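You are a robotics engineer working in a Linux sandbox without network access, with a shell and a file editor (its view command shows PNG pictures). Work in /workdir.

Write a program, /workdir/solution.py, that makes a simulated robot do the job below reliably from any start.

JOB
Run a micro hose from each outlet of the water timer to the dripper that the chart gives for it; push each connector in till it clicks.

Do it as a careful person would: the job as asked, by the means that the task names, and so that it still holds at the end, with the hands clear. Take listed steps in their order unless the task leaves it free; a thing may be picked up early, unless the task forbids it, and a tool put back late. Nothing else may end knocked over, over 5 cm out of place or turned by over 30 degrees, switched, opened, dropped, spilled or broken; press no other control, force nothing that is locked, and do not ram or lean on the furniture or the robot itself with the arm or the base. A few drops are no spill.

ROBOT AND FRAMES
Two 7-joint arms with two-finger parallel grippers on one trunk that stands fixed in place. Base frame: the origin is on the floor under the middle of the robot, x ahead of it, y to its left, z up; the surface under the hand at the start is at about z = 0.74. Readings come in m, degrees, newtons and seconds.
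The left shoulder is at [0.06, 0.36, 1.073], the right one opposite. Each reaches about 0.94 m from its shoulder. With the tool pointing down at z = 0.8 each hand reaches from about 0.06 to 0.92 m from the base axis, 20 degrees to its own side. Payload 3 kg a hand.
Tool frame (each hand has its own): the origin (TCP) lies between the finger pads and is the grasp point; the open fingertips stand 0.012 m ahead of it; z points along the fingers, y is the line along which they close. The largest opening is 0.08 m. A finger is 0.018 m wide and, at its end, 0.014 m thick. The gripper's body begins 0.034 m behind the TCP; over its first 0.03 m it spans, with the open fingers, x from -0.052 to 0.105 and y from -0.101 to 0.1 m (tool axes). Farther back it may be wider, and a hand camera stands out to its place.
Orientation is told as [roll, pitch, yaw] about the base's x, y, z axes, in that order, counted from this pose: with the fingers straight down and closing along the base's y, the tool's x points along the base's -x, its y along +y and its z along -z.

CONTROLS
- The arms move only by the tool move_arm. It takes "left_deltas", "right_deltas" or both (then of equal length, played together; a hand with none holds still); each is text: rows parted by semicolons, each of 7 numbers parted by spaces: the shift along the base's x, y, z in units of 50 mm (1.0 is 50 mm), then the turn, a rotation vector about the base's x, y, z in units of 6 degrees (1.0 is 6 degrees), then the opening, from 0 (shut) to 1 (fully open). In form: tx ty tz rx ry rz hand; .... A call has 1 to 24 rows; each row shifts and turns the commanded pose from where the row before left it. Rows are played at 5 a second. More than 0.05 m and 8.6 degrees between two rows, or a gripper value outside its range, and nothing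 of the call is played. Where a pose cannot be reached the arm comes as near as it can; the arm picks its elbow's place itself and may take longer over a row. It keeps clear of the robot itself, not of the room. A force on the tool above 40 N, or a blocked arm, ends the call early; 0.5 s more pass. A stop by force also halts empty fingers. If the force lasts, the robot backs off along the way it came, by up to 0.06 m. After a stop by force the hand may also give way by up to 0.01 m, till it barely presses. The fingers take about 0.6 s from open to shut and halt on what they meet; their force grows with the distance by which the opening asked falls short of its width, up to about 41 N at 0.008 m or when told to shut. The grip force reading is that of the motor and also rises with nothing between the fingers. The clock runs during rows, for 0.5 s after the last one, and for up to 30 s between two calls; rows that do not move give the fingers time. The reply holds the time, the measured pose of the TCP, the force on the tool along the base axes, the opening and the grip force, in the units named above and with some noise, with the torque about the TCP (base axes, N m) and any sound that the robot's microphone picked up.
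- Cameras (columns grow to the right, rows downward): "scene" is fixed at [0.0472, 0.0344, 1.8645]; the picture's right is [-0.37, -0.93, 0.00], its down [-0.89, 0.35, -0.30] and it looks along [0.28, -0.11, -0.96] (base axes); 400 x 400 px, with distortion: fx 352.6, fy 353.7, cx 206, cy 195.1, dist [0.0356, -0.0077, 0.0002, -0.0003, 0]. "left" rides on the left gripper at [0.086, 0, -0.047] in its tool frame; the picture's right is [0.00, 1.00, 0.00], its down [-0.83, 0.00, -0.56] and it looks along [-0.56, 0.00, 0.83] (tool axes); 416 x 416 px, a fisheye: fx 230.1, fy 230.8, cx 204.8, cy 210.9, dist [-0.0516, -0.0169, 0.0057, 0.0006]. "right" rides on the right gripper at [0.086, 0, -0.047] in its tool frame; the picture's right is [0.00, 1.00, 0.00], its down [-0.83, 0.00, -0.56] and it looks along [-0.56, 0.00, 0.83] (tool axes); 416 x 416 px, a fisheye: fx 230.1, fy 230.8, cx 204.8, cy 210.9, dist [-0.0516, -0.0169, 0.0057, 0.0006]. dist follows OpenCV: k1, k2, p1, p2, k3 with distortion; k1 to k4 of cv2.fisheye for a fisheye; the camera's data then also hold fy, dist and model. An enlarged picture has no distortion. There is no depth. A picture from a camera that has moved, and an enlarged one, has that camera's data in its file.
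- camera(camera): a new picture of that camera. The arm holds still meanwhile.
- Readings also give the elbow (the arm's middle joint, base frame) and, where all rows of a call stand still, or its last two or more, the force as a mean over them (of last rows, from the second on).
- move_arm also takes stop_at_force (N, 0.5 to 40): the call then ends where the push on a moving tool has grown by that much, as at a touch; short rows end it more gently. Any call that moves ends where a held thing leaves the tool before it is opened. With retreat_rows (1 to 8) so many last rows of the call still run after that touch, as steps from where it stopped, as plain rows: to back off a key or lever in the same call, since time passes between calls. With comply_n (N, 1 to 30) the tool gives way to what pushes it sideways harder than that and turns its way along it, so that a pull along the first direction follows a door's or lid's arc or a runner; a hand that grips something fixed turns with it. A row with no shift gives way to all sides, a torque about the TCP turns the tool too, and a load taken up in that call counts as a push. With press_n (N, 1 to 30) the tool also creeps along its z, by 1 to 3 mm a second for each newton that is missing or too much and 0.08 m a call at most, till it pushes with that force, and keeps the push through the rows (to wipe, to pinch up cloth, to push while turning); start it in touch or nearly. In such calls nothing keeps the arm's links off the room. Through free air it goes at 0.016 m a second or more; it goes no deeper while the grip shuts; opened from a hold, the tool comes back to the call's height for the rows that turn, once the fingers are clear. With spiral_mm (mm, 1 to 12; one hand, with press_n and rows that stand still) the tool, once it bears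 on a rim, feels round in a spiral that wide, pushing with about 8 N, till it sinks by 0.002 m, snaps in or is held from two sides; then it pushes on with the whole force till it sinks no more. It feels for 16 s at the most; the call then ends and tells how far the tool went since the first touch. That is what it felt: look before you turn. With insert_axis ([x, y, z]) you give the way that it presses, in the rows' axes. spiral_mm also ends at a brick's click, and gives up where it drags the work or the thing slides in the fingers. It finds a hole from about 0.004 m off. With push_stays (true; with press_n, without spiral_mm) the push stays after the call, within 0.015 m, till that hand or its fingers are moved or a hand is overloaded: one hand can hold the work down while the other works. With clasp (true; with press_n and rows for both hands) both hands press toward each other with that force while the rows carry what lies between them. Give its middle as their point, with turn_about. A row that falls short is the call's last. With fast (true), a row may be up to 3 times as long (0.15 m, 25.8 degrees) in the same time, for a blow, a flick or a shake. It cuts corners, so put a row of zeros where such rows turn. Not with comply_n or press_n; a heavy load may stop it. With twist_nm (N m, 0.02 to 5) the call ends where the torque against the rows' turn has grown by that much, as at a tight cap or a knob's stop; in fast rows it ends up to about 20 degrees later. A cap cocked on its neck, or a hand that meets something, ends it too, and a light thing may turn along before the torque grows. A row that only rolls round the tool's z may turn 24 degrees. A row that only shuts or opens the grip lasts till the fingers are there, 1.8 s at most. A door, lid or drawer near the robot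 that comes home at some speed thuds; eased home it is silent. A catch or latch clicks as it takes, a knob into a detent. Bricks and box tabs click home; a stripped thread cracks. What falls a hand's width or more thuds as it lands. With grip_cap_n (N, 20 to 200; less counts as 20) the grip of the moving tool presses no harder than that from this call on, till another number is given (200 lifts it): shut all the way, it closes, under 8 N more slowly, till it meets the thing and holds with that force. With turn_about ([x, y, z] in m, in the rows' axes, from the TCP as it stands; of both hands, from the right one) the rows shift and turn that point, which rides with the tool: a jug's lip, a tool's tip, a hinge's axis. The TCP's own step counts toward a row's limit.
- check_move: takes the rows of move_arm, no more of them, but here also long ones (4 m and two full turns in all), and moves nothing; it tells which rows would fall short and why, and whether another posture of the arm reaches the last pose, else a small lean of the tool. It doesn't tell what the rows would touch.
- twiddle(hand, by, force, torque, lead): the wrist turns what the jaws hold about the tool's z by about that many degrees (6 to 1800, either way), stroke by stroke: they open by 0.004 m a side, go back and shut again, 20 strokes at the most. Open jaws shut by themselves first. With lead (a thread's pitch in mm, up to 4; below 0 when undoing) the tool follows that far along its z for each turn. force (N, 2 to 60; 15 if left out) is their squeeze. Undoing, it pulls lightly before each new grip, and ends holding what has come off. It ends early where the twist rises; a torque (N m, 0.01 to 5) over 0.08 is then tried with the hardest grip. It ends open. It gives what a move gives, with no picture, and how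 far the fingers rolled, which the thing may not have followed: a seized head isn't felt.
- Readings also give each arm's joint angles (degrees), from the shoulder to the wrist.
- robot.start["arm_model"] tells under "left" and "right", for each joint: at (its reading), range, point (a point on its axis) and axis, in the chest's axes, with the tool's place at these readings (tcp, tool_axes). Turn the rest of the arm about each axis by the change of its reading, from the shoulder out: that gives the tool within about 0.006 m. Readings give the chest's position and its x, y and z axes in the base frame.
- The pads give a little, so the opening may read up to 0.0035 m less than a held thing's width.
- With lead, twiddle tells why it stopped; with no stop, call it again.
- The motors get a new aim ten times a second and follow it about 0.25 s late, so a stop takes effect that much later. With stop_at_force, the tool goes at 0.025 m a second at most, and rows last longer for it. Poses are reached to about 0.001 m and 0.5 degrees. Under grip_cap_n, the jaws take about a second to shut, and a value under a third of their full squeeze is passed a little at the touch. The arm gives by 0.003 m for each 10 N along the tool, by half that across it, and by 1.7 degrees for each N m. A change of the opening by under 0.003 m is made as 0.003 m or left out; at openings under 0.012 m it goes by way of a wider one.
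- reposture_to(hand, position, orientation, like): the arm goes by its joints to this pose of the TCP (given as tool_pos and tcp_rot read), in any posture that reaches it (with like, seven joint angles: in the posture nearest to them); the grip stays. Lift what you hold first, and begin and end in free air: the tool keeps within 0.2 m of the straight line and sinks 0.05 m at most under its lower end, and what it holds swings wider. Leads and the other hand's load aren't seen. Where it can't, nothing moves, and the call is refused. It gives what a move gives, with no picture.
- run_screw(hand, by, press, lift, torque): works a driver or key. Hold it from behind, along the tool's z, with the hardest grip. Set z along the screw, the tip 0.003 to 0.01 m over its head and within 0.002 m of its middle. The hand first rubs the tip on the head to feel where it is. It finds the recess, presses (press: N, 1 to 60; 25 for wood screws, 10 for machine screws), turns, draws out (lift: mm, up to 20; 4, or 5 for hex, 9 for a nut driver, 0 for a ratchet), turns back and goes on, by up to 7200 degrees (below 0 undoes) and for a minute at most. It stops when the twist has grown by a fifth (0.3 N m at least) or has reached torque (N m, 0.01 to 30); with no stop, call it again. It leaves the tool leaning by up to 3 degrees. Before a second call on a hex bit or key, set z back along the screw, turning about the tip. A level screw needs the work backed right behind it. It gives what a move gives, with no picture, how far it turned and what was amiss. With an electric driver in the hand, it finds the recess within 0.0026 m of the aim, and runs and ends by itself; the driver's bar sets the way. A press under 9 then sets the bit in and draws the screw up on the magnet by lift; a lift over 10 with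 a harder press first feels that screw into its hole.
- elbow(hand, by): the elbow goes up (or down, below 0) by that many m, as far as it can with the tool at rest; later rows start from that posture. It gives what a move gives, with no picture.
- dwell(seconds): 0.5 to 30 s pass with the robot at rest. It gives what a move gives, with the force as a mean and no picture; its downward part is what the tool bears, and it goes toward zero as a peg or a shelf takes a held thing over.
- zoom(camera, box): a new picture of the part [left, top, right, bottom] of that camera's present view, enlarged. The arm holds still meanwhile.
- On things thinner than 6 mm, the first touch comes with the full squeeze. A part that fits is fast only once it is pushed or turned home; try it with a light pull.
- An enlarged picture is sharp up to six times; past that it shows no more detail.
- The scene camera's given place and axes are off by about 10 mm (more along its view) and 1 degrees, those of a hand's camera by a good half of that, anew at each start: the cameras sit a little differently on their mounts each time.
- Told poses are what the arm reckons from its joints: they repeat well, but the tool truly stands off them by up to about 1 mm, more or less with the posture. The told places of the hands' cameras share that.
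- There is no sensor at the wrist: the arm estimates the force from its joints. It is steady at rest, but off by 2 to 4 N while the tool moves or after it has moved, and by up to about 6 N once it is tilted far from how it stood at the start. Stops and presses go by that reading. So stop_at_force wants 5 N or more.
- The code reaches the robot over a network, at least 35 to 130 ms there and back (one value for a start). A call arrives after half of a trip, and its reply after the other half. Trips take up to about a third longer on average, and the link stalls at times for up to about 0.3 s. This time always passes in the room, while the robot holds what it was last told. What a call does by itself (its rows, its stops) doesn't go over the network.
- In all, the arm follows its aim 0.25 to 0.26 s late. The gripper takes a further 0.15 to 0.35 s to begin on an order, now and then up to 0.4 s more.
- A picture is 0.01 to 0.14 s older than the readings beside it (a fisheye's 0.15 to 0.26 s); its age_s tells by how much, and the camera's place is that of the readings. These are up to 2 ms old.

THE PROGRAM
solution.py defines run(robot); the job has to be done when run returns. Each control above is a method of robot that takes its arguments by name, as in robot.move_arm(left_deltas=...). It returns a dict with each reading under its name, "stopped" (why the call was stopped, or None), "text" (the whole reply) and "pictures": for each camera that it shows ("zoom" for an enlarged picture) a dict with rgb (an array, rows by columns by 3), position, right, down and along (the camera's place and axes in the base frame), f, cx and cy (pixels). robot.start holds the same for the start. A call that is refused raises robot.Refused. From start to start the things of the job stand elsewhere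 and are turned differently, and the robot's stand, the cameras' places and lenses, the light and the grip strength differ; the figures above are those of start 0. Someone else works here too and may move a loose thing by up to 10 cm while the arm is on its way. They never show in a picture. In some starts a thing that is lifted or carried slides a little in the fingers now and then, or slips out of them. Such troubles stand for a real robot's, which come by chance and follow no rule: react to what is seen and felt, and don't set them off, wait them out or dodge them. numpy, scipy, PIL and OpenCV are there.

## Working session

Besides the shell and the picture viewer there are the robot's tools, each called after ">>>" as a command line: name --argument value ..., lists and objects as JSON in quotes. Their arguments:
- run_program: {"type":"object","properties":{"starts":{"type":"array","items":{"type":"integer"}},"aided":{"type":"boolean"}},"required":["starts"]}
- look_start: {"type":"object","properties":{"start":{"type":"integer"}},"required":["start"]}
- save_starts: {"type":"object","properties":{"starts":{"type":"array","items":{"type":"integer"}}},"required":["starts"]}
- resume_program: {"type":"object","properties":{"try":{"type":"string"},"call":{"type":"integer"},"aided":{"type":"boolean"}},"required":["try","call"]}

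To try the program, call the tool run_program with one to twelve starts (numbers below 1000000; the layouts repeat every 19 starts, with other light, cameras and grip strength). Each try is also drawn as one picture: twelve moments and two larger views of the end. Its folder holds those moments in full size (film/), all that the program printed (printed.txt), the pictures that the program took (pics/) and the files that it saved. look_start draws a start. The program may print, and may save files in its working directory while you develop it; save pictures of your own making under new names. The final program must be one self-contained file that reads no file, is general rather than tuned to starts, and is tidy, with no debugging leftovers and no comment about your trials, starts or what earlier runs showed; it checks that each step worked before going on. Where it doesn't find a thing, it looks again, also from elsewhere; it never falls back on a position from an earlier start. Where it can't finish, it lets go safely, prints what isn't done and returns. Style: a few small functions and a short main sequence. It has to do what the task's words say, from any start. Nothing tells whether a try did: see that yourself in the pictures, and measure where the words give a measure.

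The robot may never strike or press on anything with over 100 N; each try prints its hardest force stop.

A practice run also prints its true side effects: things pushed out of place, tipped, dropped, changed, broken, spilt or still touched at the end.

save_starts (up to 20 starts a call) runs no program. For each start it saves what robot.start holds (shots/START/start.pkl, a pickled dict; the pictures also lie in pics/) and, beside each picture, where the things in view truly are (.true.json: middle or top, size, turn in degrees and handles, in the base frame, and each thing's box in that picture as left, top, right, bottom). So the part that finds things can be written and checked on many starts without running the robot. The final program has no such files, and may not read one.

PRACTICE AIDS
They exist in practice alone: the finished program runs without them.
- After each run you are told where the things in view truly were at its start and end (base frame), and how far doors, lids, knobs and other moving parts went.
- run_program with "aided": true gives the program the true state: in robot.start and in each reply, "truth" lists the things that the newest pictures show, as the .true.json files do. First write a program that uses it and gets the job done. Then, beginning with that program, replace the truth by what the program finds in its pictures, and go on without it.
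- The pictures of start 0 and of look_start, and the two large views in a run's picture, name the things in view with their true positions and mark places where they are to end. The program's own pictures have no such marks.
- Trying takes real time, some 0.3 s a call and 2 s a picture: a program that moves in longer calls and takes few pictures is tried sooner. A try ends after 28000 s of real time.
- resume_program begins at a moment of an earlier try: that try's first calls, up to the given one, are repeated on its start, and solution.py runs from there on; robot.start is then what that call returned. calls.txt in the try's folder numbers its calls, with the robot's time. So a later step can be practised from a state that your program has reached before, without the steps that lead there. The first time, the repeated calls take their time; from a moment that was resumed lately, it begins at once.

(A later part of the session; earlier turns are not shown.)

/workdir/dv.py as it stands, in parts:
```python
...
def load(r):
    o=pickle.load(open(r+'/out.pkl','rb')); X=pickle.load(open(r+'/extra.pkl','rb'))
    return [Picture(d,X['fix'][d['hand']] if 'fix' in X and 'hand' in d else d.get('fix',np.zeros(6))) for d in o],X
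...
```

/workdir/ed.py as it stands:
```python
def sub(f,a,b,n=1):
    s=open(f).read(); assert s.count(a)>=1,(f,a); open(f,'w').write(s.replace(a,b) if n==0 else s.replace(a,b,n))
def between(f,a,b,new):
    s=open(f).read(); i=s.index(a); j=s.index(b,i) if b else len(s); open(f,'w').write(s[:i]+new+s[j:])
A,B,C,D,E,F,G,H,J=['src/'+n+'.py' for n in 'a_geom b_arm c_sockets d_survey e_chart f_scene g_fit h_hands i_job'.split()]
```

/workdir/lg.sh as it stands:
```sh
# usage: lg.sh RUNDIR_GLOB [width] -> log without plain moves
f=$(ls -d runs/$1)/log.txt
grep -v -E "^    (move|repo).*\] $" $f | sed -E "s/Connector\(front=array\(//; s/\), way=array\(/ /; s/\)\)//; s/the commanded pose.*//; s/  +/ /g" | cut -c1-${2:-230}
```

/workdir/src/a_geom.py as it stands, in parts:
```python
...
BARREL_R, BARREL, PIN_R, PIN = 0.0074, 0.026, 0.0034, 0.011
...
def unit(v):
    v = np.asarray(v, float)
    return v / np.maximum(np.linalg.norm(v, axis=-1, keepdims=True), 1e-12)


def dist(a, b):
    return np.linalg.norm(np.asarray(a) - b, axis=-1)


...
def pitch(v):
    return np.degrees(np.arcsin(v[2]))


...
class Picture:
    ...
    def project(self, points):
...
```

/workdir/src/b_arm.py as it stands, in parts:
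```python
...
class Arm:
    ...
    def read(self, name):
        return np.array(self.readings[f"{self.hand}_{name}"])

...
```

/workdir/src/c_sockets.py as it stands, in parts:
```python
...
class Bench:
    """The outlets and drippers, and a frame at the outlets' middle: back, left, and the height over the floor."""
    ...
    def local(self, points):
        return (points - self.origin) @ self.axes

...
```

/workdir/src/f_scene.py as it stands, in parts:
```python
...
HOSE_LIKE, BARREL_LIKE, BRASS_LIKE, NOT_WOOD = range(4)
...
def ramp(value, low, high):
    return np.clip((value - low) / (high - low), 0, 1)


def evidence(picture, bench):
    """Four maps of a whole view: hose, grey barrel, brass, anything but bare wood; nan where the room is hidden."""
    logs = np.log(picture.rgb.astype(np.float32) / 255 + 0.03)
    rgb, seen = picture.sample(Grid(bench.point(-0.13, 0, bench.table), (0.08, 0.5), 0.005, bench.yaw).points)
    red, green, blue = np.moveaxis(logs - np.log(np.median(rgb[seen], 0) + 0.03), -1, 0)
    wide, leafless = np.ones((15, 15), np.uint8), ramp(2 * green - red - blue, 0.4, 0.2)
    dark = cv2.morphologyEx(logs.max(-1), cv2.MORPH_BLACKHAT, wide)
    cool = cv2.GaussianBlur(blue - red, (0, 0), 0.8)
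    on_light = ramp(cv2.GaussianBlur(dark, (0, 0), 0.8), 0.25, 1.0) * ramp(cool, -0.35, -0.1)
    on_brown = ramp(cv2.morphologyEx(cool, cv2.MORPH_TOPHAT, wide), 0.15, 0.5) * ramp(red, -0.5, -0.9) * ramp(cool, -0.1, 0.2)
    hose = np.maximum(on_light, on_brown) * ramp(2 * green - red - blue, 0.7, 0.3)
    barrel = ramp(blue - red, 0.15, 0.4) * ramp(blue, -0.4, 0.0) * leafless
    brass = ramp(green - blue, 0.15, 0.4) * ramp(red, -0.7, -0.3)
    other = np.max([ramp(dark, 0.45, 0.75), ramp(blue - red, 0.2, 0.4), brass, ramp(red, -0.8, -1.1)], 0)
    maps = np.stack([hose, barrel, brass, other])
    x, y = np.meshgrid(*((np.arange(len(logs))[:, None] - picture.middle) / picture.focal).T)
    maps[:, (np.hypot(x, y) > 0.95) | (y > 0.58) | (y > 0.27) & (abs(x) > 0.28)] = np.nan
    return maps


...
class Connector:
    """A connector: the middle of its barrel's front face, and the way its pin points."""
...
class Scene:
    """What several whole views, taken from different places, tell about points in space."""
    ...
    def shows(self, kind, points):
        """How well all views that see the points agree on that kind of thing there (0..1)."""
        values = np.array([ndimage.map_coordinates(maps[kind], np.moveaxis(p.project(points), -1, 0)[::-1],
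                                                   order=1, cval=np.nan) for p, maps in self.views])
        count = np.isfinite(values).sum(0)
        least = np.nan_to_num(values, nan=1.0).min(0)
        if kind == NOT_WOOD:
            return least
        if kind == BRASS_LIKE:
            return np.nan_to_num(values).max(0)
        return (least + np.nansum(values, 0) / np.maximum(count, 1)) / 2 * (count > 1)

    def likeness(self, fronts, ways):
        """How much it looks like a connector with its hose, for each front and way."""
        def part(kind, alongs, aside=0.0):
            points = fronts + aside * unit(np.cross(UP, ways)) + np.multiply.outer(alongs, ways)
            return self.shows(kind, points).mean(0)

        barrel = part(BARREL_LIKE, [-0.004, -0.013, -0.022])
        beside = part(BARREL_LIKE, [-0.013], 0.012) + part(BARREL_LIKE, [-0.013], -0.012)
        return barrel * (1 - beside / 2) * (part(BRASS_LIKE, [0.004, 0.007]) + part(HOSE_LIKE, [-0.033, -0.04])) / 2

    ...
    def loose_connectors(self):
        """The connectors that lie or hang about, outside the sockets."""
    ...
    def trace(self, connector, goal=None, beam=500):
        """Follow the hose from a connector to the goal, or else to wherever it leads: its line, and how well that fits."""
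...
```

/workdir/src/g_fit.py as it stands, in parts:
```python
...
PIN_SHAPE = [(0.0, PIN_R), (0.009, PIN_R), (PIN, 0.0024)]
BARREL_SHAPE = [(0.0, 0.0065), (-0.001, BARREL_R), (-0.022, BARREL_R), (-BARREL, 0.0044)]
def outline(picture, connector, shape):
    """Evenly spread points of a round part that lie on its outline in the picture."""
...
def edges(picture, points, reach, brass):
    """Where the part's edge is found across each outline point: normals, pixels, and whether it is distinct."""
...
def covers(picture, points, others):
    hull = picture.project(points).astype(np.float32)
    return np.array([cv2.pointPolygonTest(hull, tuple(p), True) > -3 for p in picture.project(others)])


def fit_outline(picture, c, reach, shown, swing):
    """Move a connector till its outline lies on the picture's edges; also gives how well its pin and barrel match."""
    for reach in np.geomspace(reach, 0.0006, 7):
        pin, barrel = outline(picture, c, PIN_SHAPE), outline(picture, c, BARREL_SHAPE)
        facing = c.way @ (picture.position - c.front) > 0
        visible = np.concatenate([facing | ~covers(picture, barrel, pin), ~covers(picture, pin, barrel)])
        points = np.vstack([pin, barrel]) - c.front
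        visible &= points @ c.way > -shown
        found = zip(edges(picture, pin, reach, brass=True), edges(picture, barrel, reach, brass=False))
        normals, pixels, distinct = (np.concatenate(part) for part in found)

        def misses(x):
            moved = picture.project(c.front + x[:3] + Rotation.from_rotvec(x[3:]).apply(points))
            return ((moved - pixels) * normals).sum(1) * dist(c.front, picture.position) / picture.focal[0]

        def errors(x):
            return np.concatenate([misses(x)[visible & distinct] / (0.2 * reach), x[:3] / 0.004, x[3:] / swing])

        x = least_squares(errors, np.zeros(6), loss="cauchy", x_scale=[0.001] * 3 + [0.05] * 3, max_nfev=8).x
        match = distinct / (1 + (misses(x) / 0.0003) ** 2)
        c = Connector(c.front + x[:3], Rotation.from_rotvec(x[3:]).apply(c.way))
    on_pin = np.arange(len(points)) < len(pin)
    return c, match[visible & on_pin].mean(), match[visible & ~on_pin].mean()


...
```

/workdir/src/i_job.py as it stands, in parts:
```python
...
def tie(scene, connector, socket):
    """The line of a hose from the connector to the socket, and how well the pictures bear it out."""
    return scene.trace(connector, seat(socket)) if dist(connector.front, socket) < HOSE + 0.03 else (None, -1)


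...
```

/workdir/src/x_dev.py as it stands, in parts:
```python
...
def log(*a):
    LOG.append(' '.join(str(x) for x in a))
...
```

```bash
cd /workdir && sh lg.sh 022_start16 190 | grep -v -E "^(peek|slid|sunk|eased|tail to|refit|held|pushed| move.*(went since|snap))" | awk '/^end/{ if ($NF<1.5) print; next} {print}' | tail -n +3 | head -75; grep -h "^eased" runs/022_*/log.txt | tr -d '\n' | sed 's/eased//g; s/  */ /g'
```

```text
=== D0
travel [10, -10, 10, 130, 0, 55, 0]
refused it found no way there; nothing moved
travel [-80, -65, 118, 135, 100, 40, -80]
refused it found no way there; nothing moved
travel [-35, 50, 65, 135, -100, 45, 40]
refused it found no way there; nothing moved
TROUBLE a place is out of the left arm's reach
scene [25, 26, 27, 28, 29, 30]
end [-0.1091 0.4165 0.7436] [-0.1511 0.9583 -0.2425] 1.09
end [-0.0652 0.4873 0.7475] [ 0.2232 0.9676 -0.1183] 0.01
end [-0.1871 0.0043 0.7535] [-0.0424 0.9932 0.1082] 0.00
traced [-0.1871 0.0043 0.7535] [-0.1112 -0.3434 0.7487] 0.36
=== D5
scene [38, 39, 40, 41, 42, 43]
end [-0.1616 -0.4358 0.7481] [-0.1263 -0.9908 -0.0478] 0.00
end [-0.1662 -0.4166 0.8033] [-0.1068 -0.9216 -0.3731] 0.00
end [-0.1766 0.0856 0.7526] [ 0.1258 -0.986 0.1093] 0.00
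end [-0.1325 0.1014 0.7525] [-0.1107 -0.9919 0.0619] 1.00
end [-0.082 0.0257 0.7526] [ 0.0359 -0.999 0.0282] 1.03
end [0.0626 0.4528 0.7501] [-0.7791 0.6047 -0.1652] 1.05
traced [-0.1766 0.0856 0.7526] [-0.21 0.4477 0.7477] 0.28
traced [-0.1662 -0.4166 0.8033] [-0.1332 -0.0735 0.7494] 0.29
traced [-0.1616 -0.4358 0.7481] [-0.1333 -0.074 0.7495] 0.41
=== D1
travel [10, -10, 10, 130, 0, 55, 0]
scene [51, 52, 53, 54, 55, 56]
end [-0.1082 0.4166 0.7431] [-0.092 0.9584 -0.2701] 1.21
end [-0.066 0.4884 0.747 ] [ 0.1714 0.9722 -0.1597] 0.03
end [0.065 0.4533 0.7469] [-0.7256 0.6453 -0.2389] 0.04
traced [-0.066 0.4884 0.747 ] [-0.1294 0.1363 0.7476] 0.10
traced [0.065 0.4533 0.7469] [0.0657 0.2239 0.8272] 0.07
traced [-0.1082 0.4166 0.7431] [-0.1187 0.0664 0.7448] 0.07
traced [-0.21 -0.0485 0.7506] [-0.2008 -0.4096 0.7474] 0.40
blocked there is no room to take the connector
lay_out [-0.21 -0.0485 0.7506] [-0.2096 -0.0585 0.7565] -87.18772455149804 -> [-0.1589 -0.0118 0.7589] -95.99999999999994
TROUBLE there is no room to take the connector
scene [58, 59, 60, 61, 62, 63]
end [-0.1094 0.4147 0.75 ] [-0.1606 0.9868 -0.0203] 0.99
end [-0.1578 -0.0012 0.7524] [0.1268 0.9771 0.1708] 0.00
end [-0.0661 0.4893 0.7439] [ 0.1258 0.9752 -0.1819] 0.04
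end [0.0622 0.4515 0.7495] [-0.7774 0.602 -0.1825] 1.12
traced [-0.1578 -0.0012 0.7524] [-0.1953 -0.3617 0.7526] 0.33
=== D4
scene [71, 72, 73, 74, 75, 76]
end [-0.1744 0.0838 0.7535] [ 0.1311 -0.9899 0.0533] 0.00
end [-0.0811 0.0256 0.7523] [ 0.0239 -0.9957 0.0898] 1.05
end [-0.1319 0.1019 0.7536] [-0.1322 -0.9746 0.1808] 1.00
end [ 0.1007 -0.4971 0.7491] [-0.3172 -0.9039 -0.287 ] 0.13
end [-0.1095 0.1899 0.7542] [-0.9746 -0.0952 -0.203 ] 1.31
traced [-0.1744 0.0838 0.7535] [-0.2099 0.4447 0.7505] 0.33
=== D2
scene [84, 85, 86, 87, 88, 89]
end [-0.1088 0.4154 0.7438] [-0.1364 0.9579 -0.2526] 1.04
end [-0.0664 0.4906 0.7421] [ 0.1499 0.9733 -0.1739] 0.06
end [-0.108 0.1895 0.7519] [-0.9595 -0.113 -0.2582] 0.27
end [0.0671 0.4558 0.7454] [-0.5162 0.7708 -0.3734] 0.02
traced [-0.108 0.1895 0.7519] [0.2137 0.1968 0.7597] 0.23
traced [-0.0664 0.4906 0.7421] [-0.146 0.2028 0.952 ] 0.03
traced [0.0671 0.4558 0.7454] [0.2068 0.1675 0.9244] -0.14
traced [-0.1088 0.4154 0.7438] [-0.0816 0.0528 0.7514] 0.22
traced [-0.0697 -0.2629 0.7497] [ 0.0688 -0.135 0.8262] 0.29
traced [0.0567 0.0427 0.806 ] [0.0695 0.221 0.8286] 0.09
traced [ 0.0992 -0.4918 0.7554] [ 0.068 -0.225 0.8235] 0.25
traced [-0.1338 0.1026 0.7539] [-0.0719 0.4577 0.7517] 0.18
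traced [-0.0804 0.0268 0.7527] [-0.1061 0.3899 0.7503] 0.22
TROUBLE no loose hose is in view
scene [91, 92, 93, 94, 95, 96]
end [-0.1094 0.4157 0.7465] [-0.1483 0.9779 -0.1473] 1.01
end [-0.0665 0.4873 0.748 ] [ 0.1308 0.9855 -0.1084] 0.01
end [-0.1084 0.1915 0.7475] [-0.9211 -0.0486 -0.3862] 0.48
end [0.0638 0.4538 0.748 ] [-0.6828 0.6889 -0.2434] 0.04
traced [-0.0665 0.4873 0.748 ] [-0.1206 0.1864 0.8611] 0.06
traced [0.0638 0.4538 0.748 ] [0.2641 0.1587 0.8315] -0.15
traced [-0.1084 0.1915 0.7475] [0.2024 0.1821 0.7425] 0.28
 [-0.5 -1.5 -1.5] [-1.4 -3.2 -0.8] [-1.7 -2.4 0.1] [-2.2 0.7 4.2] [-0.1 0.8 4.5] [1. 0.2 1.2] [-5.5 -1. -1. ] [-4.1 -0.8 2. ] [ 4.2 -4.1 1.7] [ 1. 0.3 -0.6] [-0.6 -2.6 2.1] [ 0. -1.3 -0.8] [ 0.5 -4.2 0.4] [1.9 0. 2.9] [3.8 0.3 1.4] [-4.7 4.3 8.3] [-0.4 -0.2 0.7] [-2. 3.4 1.8] [-0.5 2.8 1. ] [ 1.9 -1.1 3.6] [-0.6 2.1 -2.7]
```

```bash
cd /workdir && python3 - <<'E'
from ed import *
between(F,'    wide, leafless = ','    barrel = ramp','''    wide, leaf = np.ones((15, 15), np.uint8), 2 * green - red - blue
    dark = cv2.morphologyEx(logs.max(-1), cv2.MORPH_BLACKHAT, wide)
    cool = cv2.GaussianBlur(blue - red, (0, 0), 0.8)
    pale_ground = ramp(red + dark, -0.6, -0.3)
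    on_light = ramp(cv2.GaussianBlur(dark, (0, 0), 0.8), 0.2, 0.8) * np.maximum(pale_ground, ramp(cool, -0.5, -0.2))
    on_brown = ramp(cv2.morphologyEx(cool, cv2.MORPH_TOPHAT, wide), 0.15, 0.5) * ramp(red, -0.5, -0.9) * ramp(cool, -0.1, 0.2)
    hose = np.maximum(on_light, on_brown) * ramp(cv2.GaussianBlur(leaf, (0, 0), 0.8), 0.85, 0.45)
''')
sub(F,"ramp(blue, -0.4, 0.0) * leafless","ramp(blue, -0.4, 0.0) * ramp(leaf, 0.4, 0.2)")
between(F,'        count = np.isfinite','    def likeness','''        count = np.isfinite(values).sum(0)
        if kind == BRASS_LIKE:
            return np.nan_to_num(values).max(0)
        ranked = np.sort(np.nan_to_num(values, nan=1.0), 0)
        if kind == NOT_WOOD:
            return ranked[0]
        least = np.where(count > 3, (ranked[0] + ranked[1]) / 2, ranked[0])
        return (least + np.nansum(values, 0) / np.maximum(count, 1)) / 2 * (count > 1)

''')
E
cat > t24.py <<'E'
exec(open('dv.py').read())
from multiprocessing import Pool
def scenes(r):
    sec=None; done=[]; out=[]
    for l in open('runs/'+r+'/log.txt'):
        if l.startswith('==='):
            if sec: done=done+[sec]
            sec=l.split()[1]
        if l.startswith('scene'): out.append((r,sec,done,eval(l[6:])))
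    return out
D={}
def one(a):
    r,sec,done,ix=a
    if r not in D: D.clear(); D[r]=load('runs/'+r)
    P,X=D[r]; b=Bench(X['S'][:6],X['S'][6:]); sc=Scene([P[i] for i in ix],b)
    ks=[int(s[1]) for s in done if s[0]=='D' and 'O'+s[1] not in done]; out=[]
    for c in sorted(sc.loose_connectors(),key=lambda c:-c.front[1]):
        line,s=sc.trace(c); t=sorted([(tie(sc,c,b.drippers[k])[1],k) for k in ks])[::-1]
        lk=sc.likeness(c.front[None],c.way[None])[0]
        out.append('(%.2f %.2f%s L%.1f f%.2f'%(*b.local(c.front)[:2],' z%.2f'%c.front[2] if c.front[2]>0.76 else '',lk,s)+''.join(' D%d:%.2f'%(k,v) for v,k in t[:2] if v>0.1)+')')
    return '%s %s %d '%(r[4:],sec,ix[0])+' '.join(out)
if __name__=='__main__':
    S=[]
    for a in sys.argv[1:]:
        r,secs=a.split(':'); seen=set()
        for s in scenes(r):
            if s[1] in secs.split(',') and s[1] not in seen: S.append(s); seen.add(s[1])
    for o in Pool(2).map(one,S,chunksize=1): print(o)
E
time python3 t24.py 022_start2:D0,D2 022_start16:D5,D2 022_start0:D3,O2,O0 020_start12:O2
```

```text
start2 D0 20 (-0.17 0.49 L1.0 f0.84) (-0.00 0.47 L1.0 f0.68) (-0.14 0.43 L1.0 f0.85) (-0.17 0.10 L0.9 f0.88) (-0.08 0.08 L0.8 f0.74) (-0.20 0.05 L0.9 f0.90) (-0.12 0.05 L0.9 f0.87) (-0.09 -0.01 L0.9 f0.86) (-0.12 -0.09 L1.0 f0.83) (-0.14 -0.33 L1.0 f0.91) (-0.03 -0.40 L0.9 f0.87) (-0.18 -0.46 L0.6 f0.90)
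start2 D2 97 (0.09 0.51 L0.9 f0.67 D0:0.81) (-0.00 0.47 L1.0 f0.68 D0:0.52) (-0.15 0.43 L1.0 f0.87 D0:0.19) (-0.06 0.28 L0.9 f0.72 D1:0.83) (-0.08 0.08 L0.8 f0.72 D0:0.35) (-0.12 0.05 L0.9 f0.89 D0:0.28) (-0.07 -0.28 L1.0 f0.69 D4:0.82) (0.09 -0.51 L0.6 f0.53 D5:0.68)
start16 D5 38 (-0.06 0.49 L1.0 f0.91 D0:0.22) (-0.21 0.47 L1.0 f0.93) (0.06 0.45 L0.9 f0.77 D0:0.87) (-0.21 0.45 z0.81 L0.5 f0.45) (-0.11 0.41 L1.0 f0.92 D0:0.28) (-0.13 0.10 L1.0 f0.92 D0:0.34) (-0.18 0.09 L1.0 f0.94 D0:0.16) (0.06 0.06 z0.81 L0.6 f0.06 D0:0.13) (-0.08 0.03 L1.0 f0.93 D0:0.35) (-0.13 -0.05 L1.0 f0.95) (-0.21 -0.05 L1.0 f0.93) (-0.17 -0.42 z0.80 L1.0 f0.25) (-0.16 -0.43 L1.0 f0.94) (-0.20 -0.44 L1.0 f0.92)
start16 D2 84 (-0.07 0.49 L1.0 f0.85 D0:0.24) (0.06 0.45 L0.9 f0.69 D0:0.82 D1:0.24) (-0.11 0.41 L1.0 f0.83 D0:0.39 D1:0.18) (-0.11 0.19 L0.9 f0.56 D1:0.65) (-0.14 0.10 L0.9 f0.87 D0:0.29) (0.06 0.03 z0.81 L0.7 f0.08) (-0.08 0.03 L1.0 f0.84 D0:0.69 D1:0.39) (-0.07 -0.26 L1.0 f0.71 D4:0.85) (0.10 -0.49 L0.8 f0.79 D5:0.87) (0.10 -0.50 L0.8 f0.77 D5:0.91)
start0 D3 99 (0.10 0.50 L0.8 f0.72 D0:0.82) (-0.10 0.41 L1.0 f0.84 D0:0.34 D1:0.20) (-0.06 0.27 L1.0 f0.80 D1:0.87) (-0.11 0.21 L1.0 f0.69 D2:0.81) (0.06 0.05 z0.81 L0.5 f0.31 D2:0.37 D4:0.19) (-0.11 0.02 L1.0 f0.87 D1:0.31 D0:0.31) (-0.05 -0.30 L1.0 f0.74 D4:0.87) (0.10 -0.50 L0.9 f0.68 D5:0.76)
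start0 O2 126 (0.10 0.49 L0.9 f0.81 D0:0.90) (-0.06 0.27 L1.0 f0.78 D1:0.86 D2:0.24) (-0.14 0.19 L1.0 f0.70 D2:0.82 D3:0.30) (-0.06 -0.17 L1.0 f0.79 D3:0.85 D2:0.29) (-0.05 -0.30 L1.0 f0.75 D4:0.88 D3:0.18) (0.09 -0.49 L0.8 f0.75 D5:0.85)
start0 O0 206 (0.10 0.49 L0.9 f0.81 D0:0.89) (0.09 -0.49 L0.8 f0.70 D5:0.84)
start12 O2 92 (0.08 0.50 L0.9 f0.73 D0:0.84) (0.00 0.39 L0.9 f0.78 D1:0.88) (-0.11 0.16 L1.0 f0.65 D2:0.80 D3:0.31) (-0.07 -0.22 L0.9 f0.71 D3:0.62)
real	1m9.640s
user	2m8.979s
sys	0m1.483s
```

```bash
cd /workdir && python3 - <<'E'
from ed import *
between(G,'def fit_outline',None,'''def matches(picture, c, reach, shown):
    """The connector's visible outline points, whether each is on the pin, and the edges found across them."""
    pin, barrel = outline(picture, c, PIN_SHAPE), outline(picture, c, BARREL_SHAPE)
    points, on_pin = np.vstack([pin, barrel]) - c.front, np.arange(len(pin) + len(barrel)) < len(pin)
    facing = c.way @ (picture.position - c.front) > 0
    visible = np.concatenate([facing | ~covers(picture, barrel, pin), ~covers(picture, pin, barrel)])
    found = map(np.concatenate, zip(edges(picture, pin, reach, brass=True), edges(picture, barrel, reach, brass=False)))
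    return [part[visible & (points @ c.way > -shown)] for part in (points, on_pin, *found)]


def fit_outline(pictures, c, reach, shown, swing):
    """Move a connector till its outline lies on the pictures' edges; also gives how well its pin and barrel match."""
    for reach in np.geomspace(reach, 0.0006, 7):
        found = [matches(picture, c, reach, shown) for picture in pictures]
        _, on_pin, _, _, distinct = map(np.concatenate, zip(*found))

        def misses(x):
            shift, spin = c.front + x[:3], Rotation.from_rotvec(x[3:])
            return np.concatenate([((p.project(shift + spin.apply(points)) - pixels) * normals).sum(1)
                                   * dist(c.front, p.position) / p.focal[0]
                                   for p, (points, _, normals, pixels, _) in zip(pictures, found)])

        def errors(x):
            return np.concatenate([misses(x)[distinct] / (0.2 * reach), x[:3] / 0.004, x[3:] / swing])

        x = least_squares(errors, np.zeros(6), loss="cauchy", x_scale=[0.001] * 3 + [0.05] * 3, max_nfev=8).x
        match = distinct / (1 + (misses(x) / 0.0003) ** 2)
        c = Connector(c.front + x[:3], Rotation.from_rotvec(x[3:]).apply(c.way))
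    return c, match[on_pin].mean(), match[~on_pin].mean()


def fit_connector(pictures, guess, reach, shown=BARREL):
    """The best fit from the guess, and from the guess tipped towards and away from the camera."""
    view = unit(pictures[0].position - guess.front)
    starts = [Connector(guess.front, unit(guess.way + tip * view)) for tip in (0, 0.3, -0.3)]
    return max((fit_outline(pictures, c, reach, shown, 0.2) for c in starts), key=lambda fit: fit[1] + fit[2])
''')
E
cat > t25.py <<'E'
exec(open('dv.py').read())
import re
from multiprocessing import Pool
def one(r):
    P,X=load('runs/'+r); b=Bench(X['S'][:6],X['S'][6:]); L=[l for l in open('runs/'+r+'/log.txt') if l.startswith(('refit','held'))]; out=[]
    for k,l in enumerate(L):
        if l.startswith('held') and k>=3 and all(x.startswith('refit') for x in L[k-3:k]):
            ids=[int(x.split()[1]) for x in L[k-3:k]]; v=[np.array(re.findall(r'-?\d+\.\d*(?:e-?\d+)?',x),float) for x in L[k-3:k]]
            c1=Connector(v[0][:3],unit(v[0][3:6])); c3=Connector(v[2][:3],unit(v[2][3:6]))
            c,p,q=fit_connector([P[i] for i in ids[:2]],c1,0.009); d,p3,q3=fit_connector([P[i] for i in ids],c,0.003)
            out.append('%s %d pitch %4.0f %4.0f %4.0f | j2 %4.0f z%.1f %.2f %.2f | j3 %4.0f z%.1f %.2f %.2f d%s vs3 %s | slant %s'%(r[4:],ids[0],*[pitch(unit(x[3:6])) for x in v],pitch(c.way),(c.front[2]-b.table)*1e3,p,q,pitch(d.way),(d.front[2]-b.table)*1e3,p3,q3,((d.front-c.front)*1e3).round(1),((c3.front-d.front)*1e3).round(1),l.split(']')[1].split()[0]))
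    return '\n'.join(out)
if __name__=='__main__':
    for o in Pool(2).map(one,['022_start0','022_start2','022_start16','020_start12']): print(o)
E
time python3 t25.py
```

```text
start0 26 pitch   -1   -7   -2 | j2    2 z10.6 0.65 0.76 | j3   -1 z8.0 0.68 0.60 d[ 0.  -0.1 -2.6] vs3 [ 0.  -0.1 -1. ] | slant 45.8
start0 39 pitch   -1   -0    0 | j2   -2 z6.3 0.85 0.73 | j3   -1 z6.4 0.85 0.66 d[-0.  -0.1  0.1] vs3 [-0.  -0.1 -0. ] | slant 45.7
start0 59 pitch   -1   -4    0 | j2   -1 z9.1 0.75 0.73 | j3   -1 z9.0 0.80 0.64 d[ 0.   0.  -0.1] vs3 [-0.   0.1 -1.3] | slant 45.5
start0 72 pitch   -1   -1    0 | j2    0 z8.8 0.82 0.85 | j3    1 z8.5 0.81 0.74 d[-0.   0.1 -0.3] vs3 [-0.   0.3 -1.7] | slant 45.7
start0 92 pitch   -1   -1   -0 | j2    0 z9.4 0.82 0.82 | j3   -0 z9.1 0.82 0.70 d[-0.1 -0.  -0.3] vs3 [-0.2 -0.1 -1.6] | slant 45.1
start0 119 pitch   -0   -1    1 | j2   -1 z6.8 0.82 0.78 | j3   -1 z6.9 0.84 0.70 d[-0.  -0.   0.1] vs3 [-0.2  0.  -0.2] | slant 45.8
start0 132 pitch  -21  -20  -19 | j2  -21 z6.5 0.82 0.85 | j3  -20 z6.0 0.83 0.70 d[ 0.1 -0.  -0.5] vs3 [-0.6  0.1  1.3] | slant 45.6
start0 159 pitch  -27  -26  -25 | j2  -27 z6.3 0.92 0.84 | j3  -26 z6.5 0.86 0.72 d[-0.1 -0.   0.1] vs3 [-0.2 -0.   0.2] | slant 47.0
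start0 186 pitch  -24  -24  -20 | j2  -31 z5.8 0.77 0.73 | j3  -24 z5.0 0.76 0.61 d[ 0.2 -0.1 -0.8] vs3 [-1.4  0.4  2.3] | slant 47.8
start0 199 pitch  -22  -19  -19 | j2  -21 z6.3 0.77 0.83 | j3  -17 z7.8 0.71 0.66 d[-0.5  0.1  1.5] vs3 [ 1.  -0.2 -1.4] | slant 49.0
start0 212 pitch  -11  -10   -7 | j2  -12 z5.8 0.74 0.59 | j3  -12 z6.6 0.63 0.51 d[-0.1  0.   0.8] vs3 [ 0.1 -0.4  1. ] | slant 47.8
start0 225 pitch  -10  -11   -6 | j2  -11 z7.5 0.76 0.90 | j3   -9 z7.1 0.70 0.81 d[ 0.1  0.2 -0.4] vs3 [ 0.2  0.5 -0.3] | slant 49.9
start0 239 pitch  -18  -20  -15 | j2  -21 z5.6 0.86 0.82 | j3  -17 z6.3 0.78 0.77 d[-0.1 -0.2  0.7] vs3 [0.2 0.1 0.1] | slant 47.7
start2 26 pitch  -39   -0    0 | j2   -1 z6.6 0.80 0.76 | j3   -1 z6.8 0.79 0.66 d[-0.1  0.1  0.2] vs3 [-0.2  0.6  0.6] | slant 2.1
start2 37 pitch    1   -3   -2 | j2   -1 z6.6 0.80 0.78 | j3   -2 z6.7 0.80 0.64 d[-0.   0.   0.1] vs3 [-0.2  0.1 -0.7] | slant 42.7
start2 50 pitch   -1   -5   -0 | j2   -1 z5.0 0.85 0.77 | j3   -2 z4.6 0.82 0.68 d[-0.   0.1 -0.4] vs3 [-0.1  0.   2.1] | slant 44.9
start2 77 pitch   -1   -9   -1 | j2   -0 z8.3 0.78 0.85 | j3   -0 z7.8 0.77 0.72 d[ 0.  -0.2 -0.5] vs3 [ 0.  -0.3 -1.7] | slant 45.3
start2 90 pitch   -1   -7    0 | j2   -2 z6.0 0.86 0.78 | j3   -2 z6.0 0.84 0.63 d[0.  0.1 0. ] vs3 [ 0.1 -0.   1.2] | slant 45.9
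start16 31 pitch   -1   -1   -5 | j2    2 z8.8 0.77 0.64 | j3    0 z8.4 0.68 0.44 d[-0.1 -0.  -0.3] vs3 [-0.6 -0.3 -0.4] | slant 42.9
start16 44 pitch   -0   -2    1 | j2   -1 z7.3 0.80 0.84 | j3    0 z7.3 0.80 0.74 d[-0.  -0.1 -0. ] vs3 [ 0.  -0.  -0.5] | slant 45.4
start16 64 pitch   -0   -0    1 | j2    0 z8.1 0.87 0.76 | j3    0 z8.1 0.82 0.56 d[-0.   0.1 -0. ] vs3 [-0.1  0.1 -1. ] | slant 43.3
start16 77 pitch    0    0    3 | j2   -1 z6.8 0.74 0.67 | j3   -1 z6.0 0.73 0.56 d[-0.   0.2 -0.8] vs3 [0.  0.  1.2] | slant 44.4
start16 109 pitch  -21  -20  -20 | j2  -20 z9.6 0.88 0.88 | j3  -18 z9.9 0.58 0.62 d[-0.1 -0.   0.3] vs3 [-0.7 -7.6  1.7] | slant 44.7
start12 24 pitch   -1   -4    1 | j2   -2 z8.2 0.80 0.74 | j3   -1 z8.4 0.76 0.62 d[0.1 0.  0.2] vs3 [ 0.3 -0.1 -0.3] | slant 45.8
start12 36 pitch   -0    0   -1 | j2    1 z8.5 0.80 0.76 | j3    0 z8.4 0.81 0.69 d[ 0.  -0.  -0.1] vs3 [ 0.1 -0.1 -0.8] | slant 45.2
start12 48 pitch   -1   -0   -2 | j2    0 z8.4 0.81 0.79 | j3   -0 z8.2 0.83 0.69 d[ 0.  -0.  -0.2] vs3 [ 0.1 -0.2 -1.9] | slant 45.5
start12 60 pitch   -0   -0   -0 | j2   -0 z7.3 0.65 0.64 | j3   -2 z6.8 0.60 0.62 d[ 0.4  0.2 -0.5] vs3 [0.1 0.2 0.7] | slant 44.9
start12 72 pitch   -0   -0   -0 | j2   -1 z6.2 0.74 0.76 | j3   -1 z5.8 0.65 0.65 d[ 0.2  0.1 -0.4] vs3 [ 0.4 -0.   1.8] | slant 45.0
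start12 84 pitch   -0   -1   -0 | j2   -0 z6.9 0.67 0.64 | j3   -1 z6.7 0.68 0.64 d[ 0.4  0.1 -0.2] vs3 [0.1 0.  0.5] | slant 44.6
start12 96 pitch  -26  -27  -24 | j2  -28 z5.7 0.86 0.78 | j3  -28 z5.9 0.80 0.73 d[-0.1 -0.   0.2] vs3 [-0.8 -0.3  1.8] | slant 45.8
start12 108 pitch  -26  -26  -24 | j2  -27 z6.9 0.84 0.81 | j3  -27 z6.9 0.80 0.72 d[ 0. -0.  0.] vs3 [-0.2 -0.   0.8] | slant 47.6
start12 120 pitch  -25  -27  -23 | j2  -27 z6.1 0.79 0.76 | j3  -23 z6.6 0.75 0.70 d[-0.2  0.1  0.5] vs3 [-0.1  0.   0.3] | slant 45.9
real	0m23.050s
user	0m30.372s
sys	0m8.226s
```

```bash
cd /workdir; ls; wc -l src/*.py; cat mk.sh; cat ed.py; cat e7.py; cat src/a_geom.py src/b_arm.py
```

```text
dv.py
e1.py
e1h.py
e2.py
e2h.py
e3.py
e4.py
e5.py
e6.py
e7.py
e8.py
ed.py
exp_head.py
kin.py
kin2.py
lg.sh
mk.sh
pics
runs
sheet.py
shots
solution.py
src
src_old1
src_old2
start0
t1.py
t10.py
t11.py
t12.py
t13.py
t14.py
t15.py
t16.py
t17.py
t18.py
t19.py
t2.py
t20.py
t21.py
t22.py
t23.py
t24.py
t25.py
t3.py
t4.py
t5.py
t6.py
t7.py
t8.py
t9.py
v
  151 src/a_geom.py
  156 src/b_arm.py
  135 src/c_sockets.py
   63 src/d_survey.py
   48 src/e_chart.py
  119 src/f_scene.py
   79 src/g_fit.py
  225 src/h_hands.py
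  121 src/i_job.py
   42 src/x_dev.py
 1139 total
cat src/[a-w]_*.py src/x_dev.py "$@" > solution.py
def sub(f,a,b,n=1):
    s=open(f).read(); assert s.count(a)>=1,(f,a); open(f,'w').write(s.replace(a,b) if n==0 else s.replace(a,b,n))
def between(f,a,b,new):
    s=open(f).read(); i=s.index(a); j=s.index(b,i) if b else len(s); open(f,'w').write(s[:i]+new+s[j:])
A,B,C,D,E,F,G,H,J=['src/'+n+'.py' for n in 'a_geom b_arm c_sockets d_survey e_chart f_scene g_fit h_hands i_job'.split()]
def run(robot):
  X={}; ROBOT.append(robot)
  try:
    readings=dict(robot.start); arms=[Arm(robot,h,readings) for h in HANDS]; L,R=arms; ARMS[:]=arms; L.other,R.other=R,L
    b,col=survey(arms); X.update(S=np.vstack([b.outlets,b.drippers]),fix={'left':L.fix,'right':R.fix})
    chart=read_chart(L,b,col); log('chart',chart); L.park()
    plugged=[]
    for k in (0,5,1,4,2,3):
        arm=arms[k>2]; section('D%d'%k); insist(plug_first_end,arm,b,b.drippers[k],plugged); plugged.append(b.drippers[k]); arm.park()
    order=[2,3,1,4,0,5]
    for i,k in enumerate(order):
        arm=arms[k>2]; section('O%d'%k); insist(plug_second_end,arm,b,b.drippers[k],b.outlets[list(chart).index(k)],b.drippers[order[i+1:]]); arm.park()
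    peek('end'); look_over(L,b); L.park()
  except Trouble as e: print('gave up',e)
  finally: dump(**X)
"""Run a micro hose from each outlet of the water timer to the dripper that the chart gives for it."""
from contextlib import suppress
from dataclasses import dataclass
from itertools import product

import cv2
import numpy as np
from scipy import ndimage
from scipy.optimize import least_squares, linear_sum_assignment
from scipy.spatial.transform import Rotation

# ---------------------------------------------------------------- measures (m)
TABLE = 0.74
OUTLET_TOP, OUTLET_PITCH = 0.044, 0.042
DRIPPER_TOP, DRIPPER_PITCH = 0.060, 0.090
BARREL_R, BARREL, PIN_R, PIN = 0.0074, 0.026, 0.0034, 0.011
HOSE_R, HOSE = 0.003, 0.343
JAW = 0.08
CAMERA_AT = np.array([0.0858, 0.0, -0.0474])
CAMERA_AXES = np.array([[0, -0.8268, -0.5625], [1, 0, 0], [0, -0.5625, 0.8268]])
UP = np.array([0.0, 0.0, 1.0])
DOWNWARD = np.diag([-1.0, 1.0, -1.0])
HANDS = ("left", "right")


class Trouble(Exception):
    """A step did not work."""


class Blocked(Trouble):
    """A connector cannot be taken as it lies."""


class Unseen(Trouble):
    """A connector is not found where it was."""


# ---------------------------------------------------------------- geometry
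def unit(v):
    v = np.asarray(v, float)
    return v / np.maximum(np.linalg.norm(v, axis=-1, keepdims=True), 1e-12)


def dist(a, b):
    return np.linalg.norm(np.asarray(a) - b, axis=-1)


def turn(axis, degrees):
    return Rotation.from_rotvec(unit(axis) * np.radians(degrees)).as_matrix()


def heading(v):
    return np.degrees(np.arctan2(v[1], v[0]))


def pitch(v):
    return np.degrees(np.arcsin(v[2]))


def towards(degrees):
    return np.array([np.cos(np.radians(degrees)), np.sin(np.radians(degrees)), 0.0])


def wrap(degrees):
    return (degrees + 180) % 360 - 180


def attitude(yaw, lean=0.0):
    """Tool axes; the fingers point down and, by lean degrees, away from the camera's side."""
    return turn(UP, yaw) @ turn([0, 1, 0], -lean) @ DOWNWARD


def at_height(p, z):
    return np.array([p[0], p[1], z])


def raised(pose, by):
    return pose[0] + by * UP, pose[1], pose[2]


def camera_pose(position, yaw, lean):
    """The hand's pose that puts its camera at the position."""
    return position - attitude(yaw, lean) @ CAMERA_AT, yaw, lean


class Picture:
    """A picture with its camera; fix is the camera's true offset (shift, turn) from its told place."""

    def __init__(self, data, fix):
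        self.data, self.fix = data, fix
        self.rgb = data.get("rgb")
        self.focal = np.array([data["f"], data.get("fy", data["f"])])
        self.middle = np.array([data["cx"], data["cy"]])
        self.fisheye = data.get("model") == "fisheye"
        self.told_axes = np.stack([data["right"], data["down"], data["along"]], 1)

    @property
    def position(self):
        return self.data["position"] + self.told_axes @ self.fix[:3]

    @property
    def axes(self):
        return self.told_axes @ Rotation.from_rotvec(self.fix[3:]).as_matrix()

    def _bend(self, angle):
        return 1 + sum(k * angle ** (2 * i + 2) for i, k in enumerate(self.data["dist"]))

    def project(self, points):
        c = (np.asarray(points) - self.position) @ self.axes
        if self.fisheye:
            r = np.maximum(np.linalg.norm(c[..., :2], axis=-1), 1e-9)
            angle = np.minimum(np.arctan2(r, c[..., 2]), 1.5)
            scale = angle * self._bend(angle) / r
        else:
            scale = 1 / np.maximum(c[..., 2], 1e-6)
        return self.middle + self.focal * c[..., :2] * scale[..., None]

    def rays(self, pixels):
        xy = (np.asarray(pixels) - self.middle) / self.focal
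        if self.fisheye:
            r = angle = np.maximum(np.linalg.norm(xy, axis=-1, keepdims=True), 1e-9)
            for _ in range(12):
                angle = r / self._bend(angle)
            xy = xy * np.tan(angle) / r
        return unit(np.concatenate([xy, np.ones_like(xy[..., :1])], -1)) @ self.axes.T

    def on_level(self, pixels, z):
        d = self.rays(pixels)
        return self.position + d * ((z - self.position[2]) / d[..., 2:])

    def sample(self, points):
        """Colours (0..1) at a grid of points, and which of them lie in the picture."""
        uv = self.project(points).astype(np.float32)
        rgb = cv2.remap(self.rgb, uv[..., 0], uv[..., 1], cv2.INTER_CUBIC, borderMode=cv2.BORDER_REPLICATE)
        return rgb.astype(np.float32) / 255, (uv.min(-1) >= 0) & (uv.max(-1) <= self.rgb.shape[0] - 1)


class Grid:
    """A level grid of points; rows run along the given heading, columns to its left."""

    def __init__(self, centre, half, step, yaw=0.0):
        self.centre, self.step = np.asarray(centre, float), step
        self.axes = np.stack([towards(yaw), towards(yaw + 90)])
        self.half = np.round(np.broadcast_to(half, 2) / step).astype(int)
        self.points = self.point(np.moveaxis(np.indices(2 * self.half + 1), 0, -1))

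    def point(self, cell):
        return self.centre + (np.asarray(cell) - self.half) * self.step @ self.axes

    def cell(self, point):
        return (np.asarray(point) - self.centre) @ self.axes.T / self.step + self.half


# ---------------------------------------------------------------- arms
SHOULDER, WRIST = np.array([0.06, 0.36, 1.073]), 0.207
ELBOW_UP = [10, -10, 10, 130, 0, 55, 0]
ELBOW_IN = [-80, -65, 118, 135, 100, 40, -80]
ELBOW_OUT = [-35, 50, 65, 135, -100, 45, 40]


class Arm:
    """One arm with its gripper and camera. A pose is (position, yaw, lean); all arms share the latest readings."""

    def __init__(self, robot, hand, readings):
        self.robot, self.hand, self.readings = robot, hand, readings
        self.side = 1 if hand == "left" else -1
        self.shoulder, self.fix, self.other = SHOULDER * [1, self.side, 1], np.zeros(6), None
        self.lens = robot.camera(camera=hand)["pictures"][hand]
        self.opening, self.pose = JAW, (None, 0.0, 0.0)
        self.take_stock()

    def read(self, name):
        return np.array(self.readings[f"{self.hand}_{name}"])

    @property
    def frame(self):
        turned = Rotation.from_euler("xyz", self.read("tcp_rot"), degrees=True).as_matrix()
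        return self.read("tool_pos"), turned @ DOWNWARD

    def take_stock(self):
        """Go on from where the tool really is."""
        position, self.axes = self.frame
        yaw = self.pose[1] + wrap(heading(self.axes[:, 1]) - 90 - self.pose[1])
        self.pose = position, yaw, np.degrees(np.arctan2(-self.axes[2, 0], -self.axes[2, 2]))

    def twist(self, position, yaw):
        """About how far the last joint is from the middle of its range."""
        return wrap(yaw - heading(position - self.shoulder) + 45 * self.side)

    def posed(self, position, yaw, lean):
        """That pose, with its heading counted as the wrist can turn there."""
        return position, heading(position - self.shoulder) - 45 * self.side + self.twist(position, yaw), lean

    def reaches(self, pose):
        """Whether the arm is at ease in that pose, and upright over it."""
        position, yaw, lean = pose
        spans = dist([position[:2], (position - WRIST * attitude(yaw, lean)[:, 2])[:2]], self.shoulder[:2])
        return 0.275 < spans.min() and spans.max() < 0.79 and abs(self.twist(position, yaw)) < 140

    def call(self, control, **arguments):
        reply = getattr(self.robot, control)(**arguments)
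        self.readings.update(reply)
        return reply

    def rows(self, poses, step, degrees):
        """The rows that lead from the present pose through the poses."""
        rows, before, axes = [], np.hstack(self.pose), self.axes
        for pose in map(np.hstack, poses):
            n = int(max(1, np.ceil(dist(pose[:3], before[:3]) / step), np.ceil(dist(pose[3:], before[3:]) / degrees)))
            for between in np.linspace(before, pose, n + 1)[1:]:
                spin = Rotation.from_matrix(attitude(*between[3:]) @ axes.T).as_rotvec(degrees=True)
                rows.append([*(pose - before)[:3] / n / 0.05, *spin / 6, self.opening / JAW])
                axes = attitude(*between[3:])
            before = pose
        return [" ".join(f"{v:.5f}" for v in row) for row in rows]

    def can(self, *poses):
        reply = self.robot.check_move(**{self.hand + "_deltas": ";".join(self.rows(poses, 1.0, 60))})
        return "would fall short" not in reply["text"]

    def move(self, *poses, opening=None, step=0.035, rest=1, **options):
        """Go through the poses; returns whether the last one was reached."""
        self.opening = self.opening if opening is None else opening
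        poses = poses or (self.pose,)
        rows = self.rows(poses + poses[-1:] * rest, step, 7)
        for i in range(0, len(rows), 24):
            reply = self.call("move_arm", **{self.hand + "_deltas": ";".join(rows[i:i + 24])}, **options)
            if reply["stopped"]:
                break
        self.pose = poses[-1]
        self.take_stock()
        aligned = np.trace(self.axes.T @ attitude(*poses[-1][1:])) > 2.997
        return not reply["stopped"] and dist(self.pose[0], poses[-1][0]) < 0.004 and aligned

    def must(self, *poses, **options):
        if not self.move(*poses, **options):
            raise Trouble(f"the {self.hand} hand did not get where it should")

    def grip(self, opening):
        self.move(opening=opening, rest=0)

    def press(self, force, rows, **options):
        """Push straight down with that force; returns whether something clicked."""
        still = {self.hand + "_deltas": ";".join(["0 0 0 0 0 0 0"] * rows)}
        reply = self.call("move_arm", **still, press_n=force, insert_axis=[0, 0, -1], **options)
        self.take_stock()
        return "snap" in str(reply.get("heard"))

    def aim_at(self, point, distance, yaw, lean):
        """Bring the camera to look at the point from that distance."""
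        sight_line = attitude(yaw, lean) @ CAMERA_AXES @ unit([0, -0.2, 1])
        self.move(camera_pose(point - distance * sight_line, yaw, lean), rest=2)

    def rise(self, z=1.05):
        position, yaw, lean = self.pose
        if position[2] < z - 0.01:
            self.move((at_height(position, z), yaw, lean), rest=0)

    def reposture(self, pose, like):
        """Go to the pose by the joints, with these as near as may be to the given angles; returns whether it went."""
        angles = Rotation.from_matrix(attitude(*pose[1:]) @ DOWNWARD).as_euler("xyz", degrees=True)
        try:
            self.call("reposture_to", hand=self.hand, position=pose[0].tolist(), orientation=angles.tolist(), like=like)
        except self.robot.Refused as e:
            log('refused', str(e)[:200])  # dev
            return False
        self.pose = pose
        self.take_stock()
        return True

    def travel(self, pose, *onward, **options):
        """Go to a pose high in the air, in a posture from which the onward poses can be reached."""
        if self.can(pose, *onward) and self.move(pose, **options):
            return
        for like in (ELBOW_UP, ELBOW_IN, ELBOW_OUT):
            log('travel', like)  # dev
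            if self.reposture(pose, like) and self.can(pose, *onward) and self.move(pose, **options):
                return
        raise Blocked(f"a place is out of the {self.hand} arm's reach")

    def park(self):
        """Get the empty hand out of the way, with the elbow up."""
        home = np.array([0.38, self.side * 0.5, 1.08]), 0, 0
        self.rise()
        with suppress(Blocked):
            self.travel(home, opening=JAW)
            self.reposture(home, ELBOW_UP)

    def look(self, points=None, margin=0.0, in_tool=False):
        """A picture of the whole view, or an enlarged one of the points and a margin round them.

        With in_tool, the points and the picture's camera are in the tool's frame.
        """
        if points is None:
            return Picture(self.robot.camera(camera=self.hand)["pictures"][self.hand], self.fix)
        position, axes = (np.zeros(3), np.eye(3)) if in_tool else self.frame
        mount = dict(zip(("right", "down", "along"), (axes @ CAMERA_AXES).T), position=position + axes @ CAMERA_AT)
        camera, points = Picture({**self.lens, **mount}, self.fix), np.atleast_2d(points)
        uv = camera.project(points)
        pad = camera.focal[0] * np.arctan(margin / dist(points, camera.position))[:, None]
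        low, high = (uv - pad).min(0), (uv + pad).max(0)
        size = len(camera.rgb)
        half = np.clip((high - low).max() / 2, size / 12, size / 3)
        middle = np.clip((low + high) / 2, half, size - half)
        box = [float(v) for v in (*(middle - half), *(middle + half))]
        data = self.robot.zoom(camera=self.hand, box=box)["pictures"]["zoom"]
        return Picture({**data, **mount} if in_tool else data, self.fix)
```

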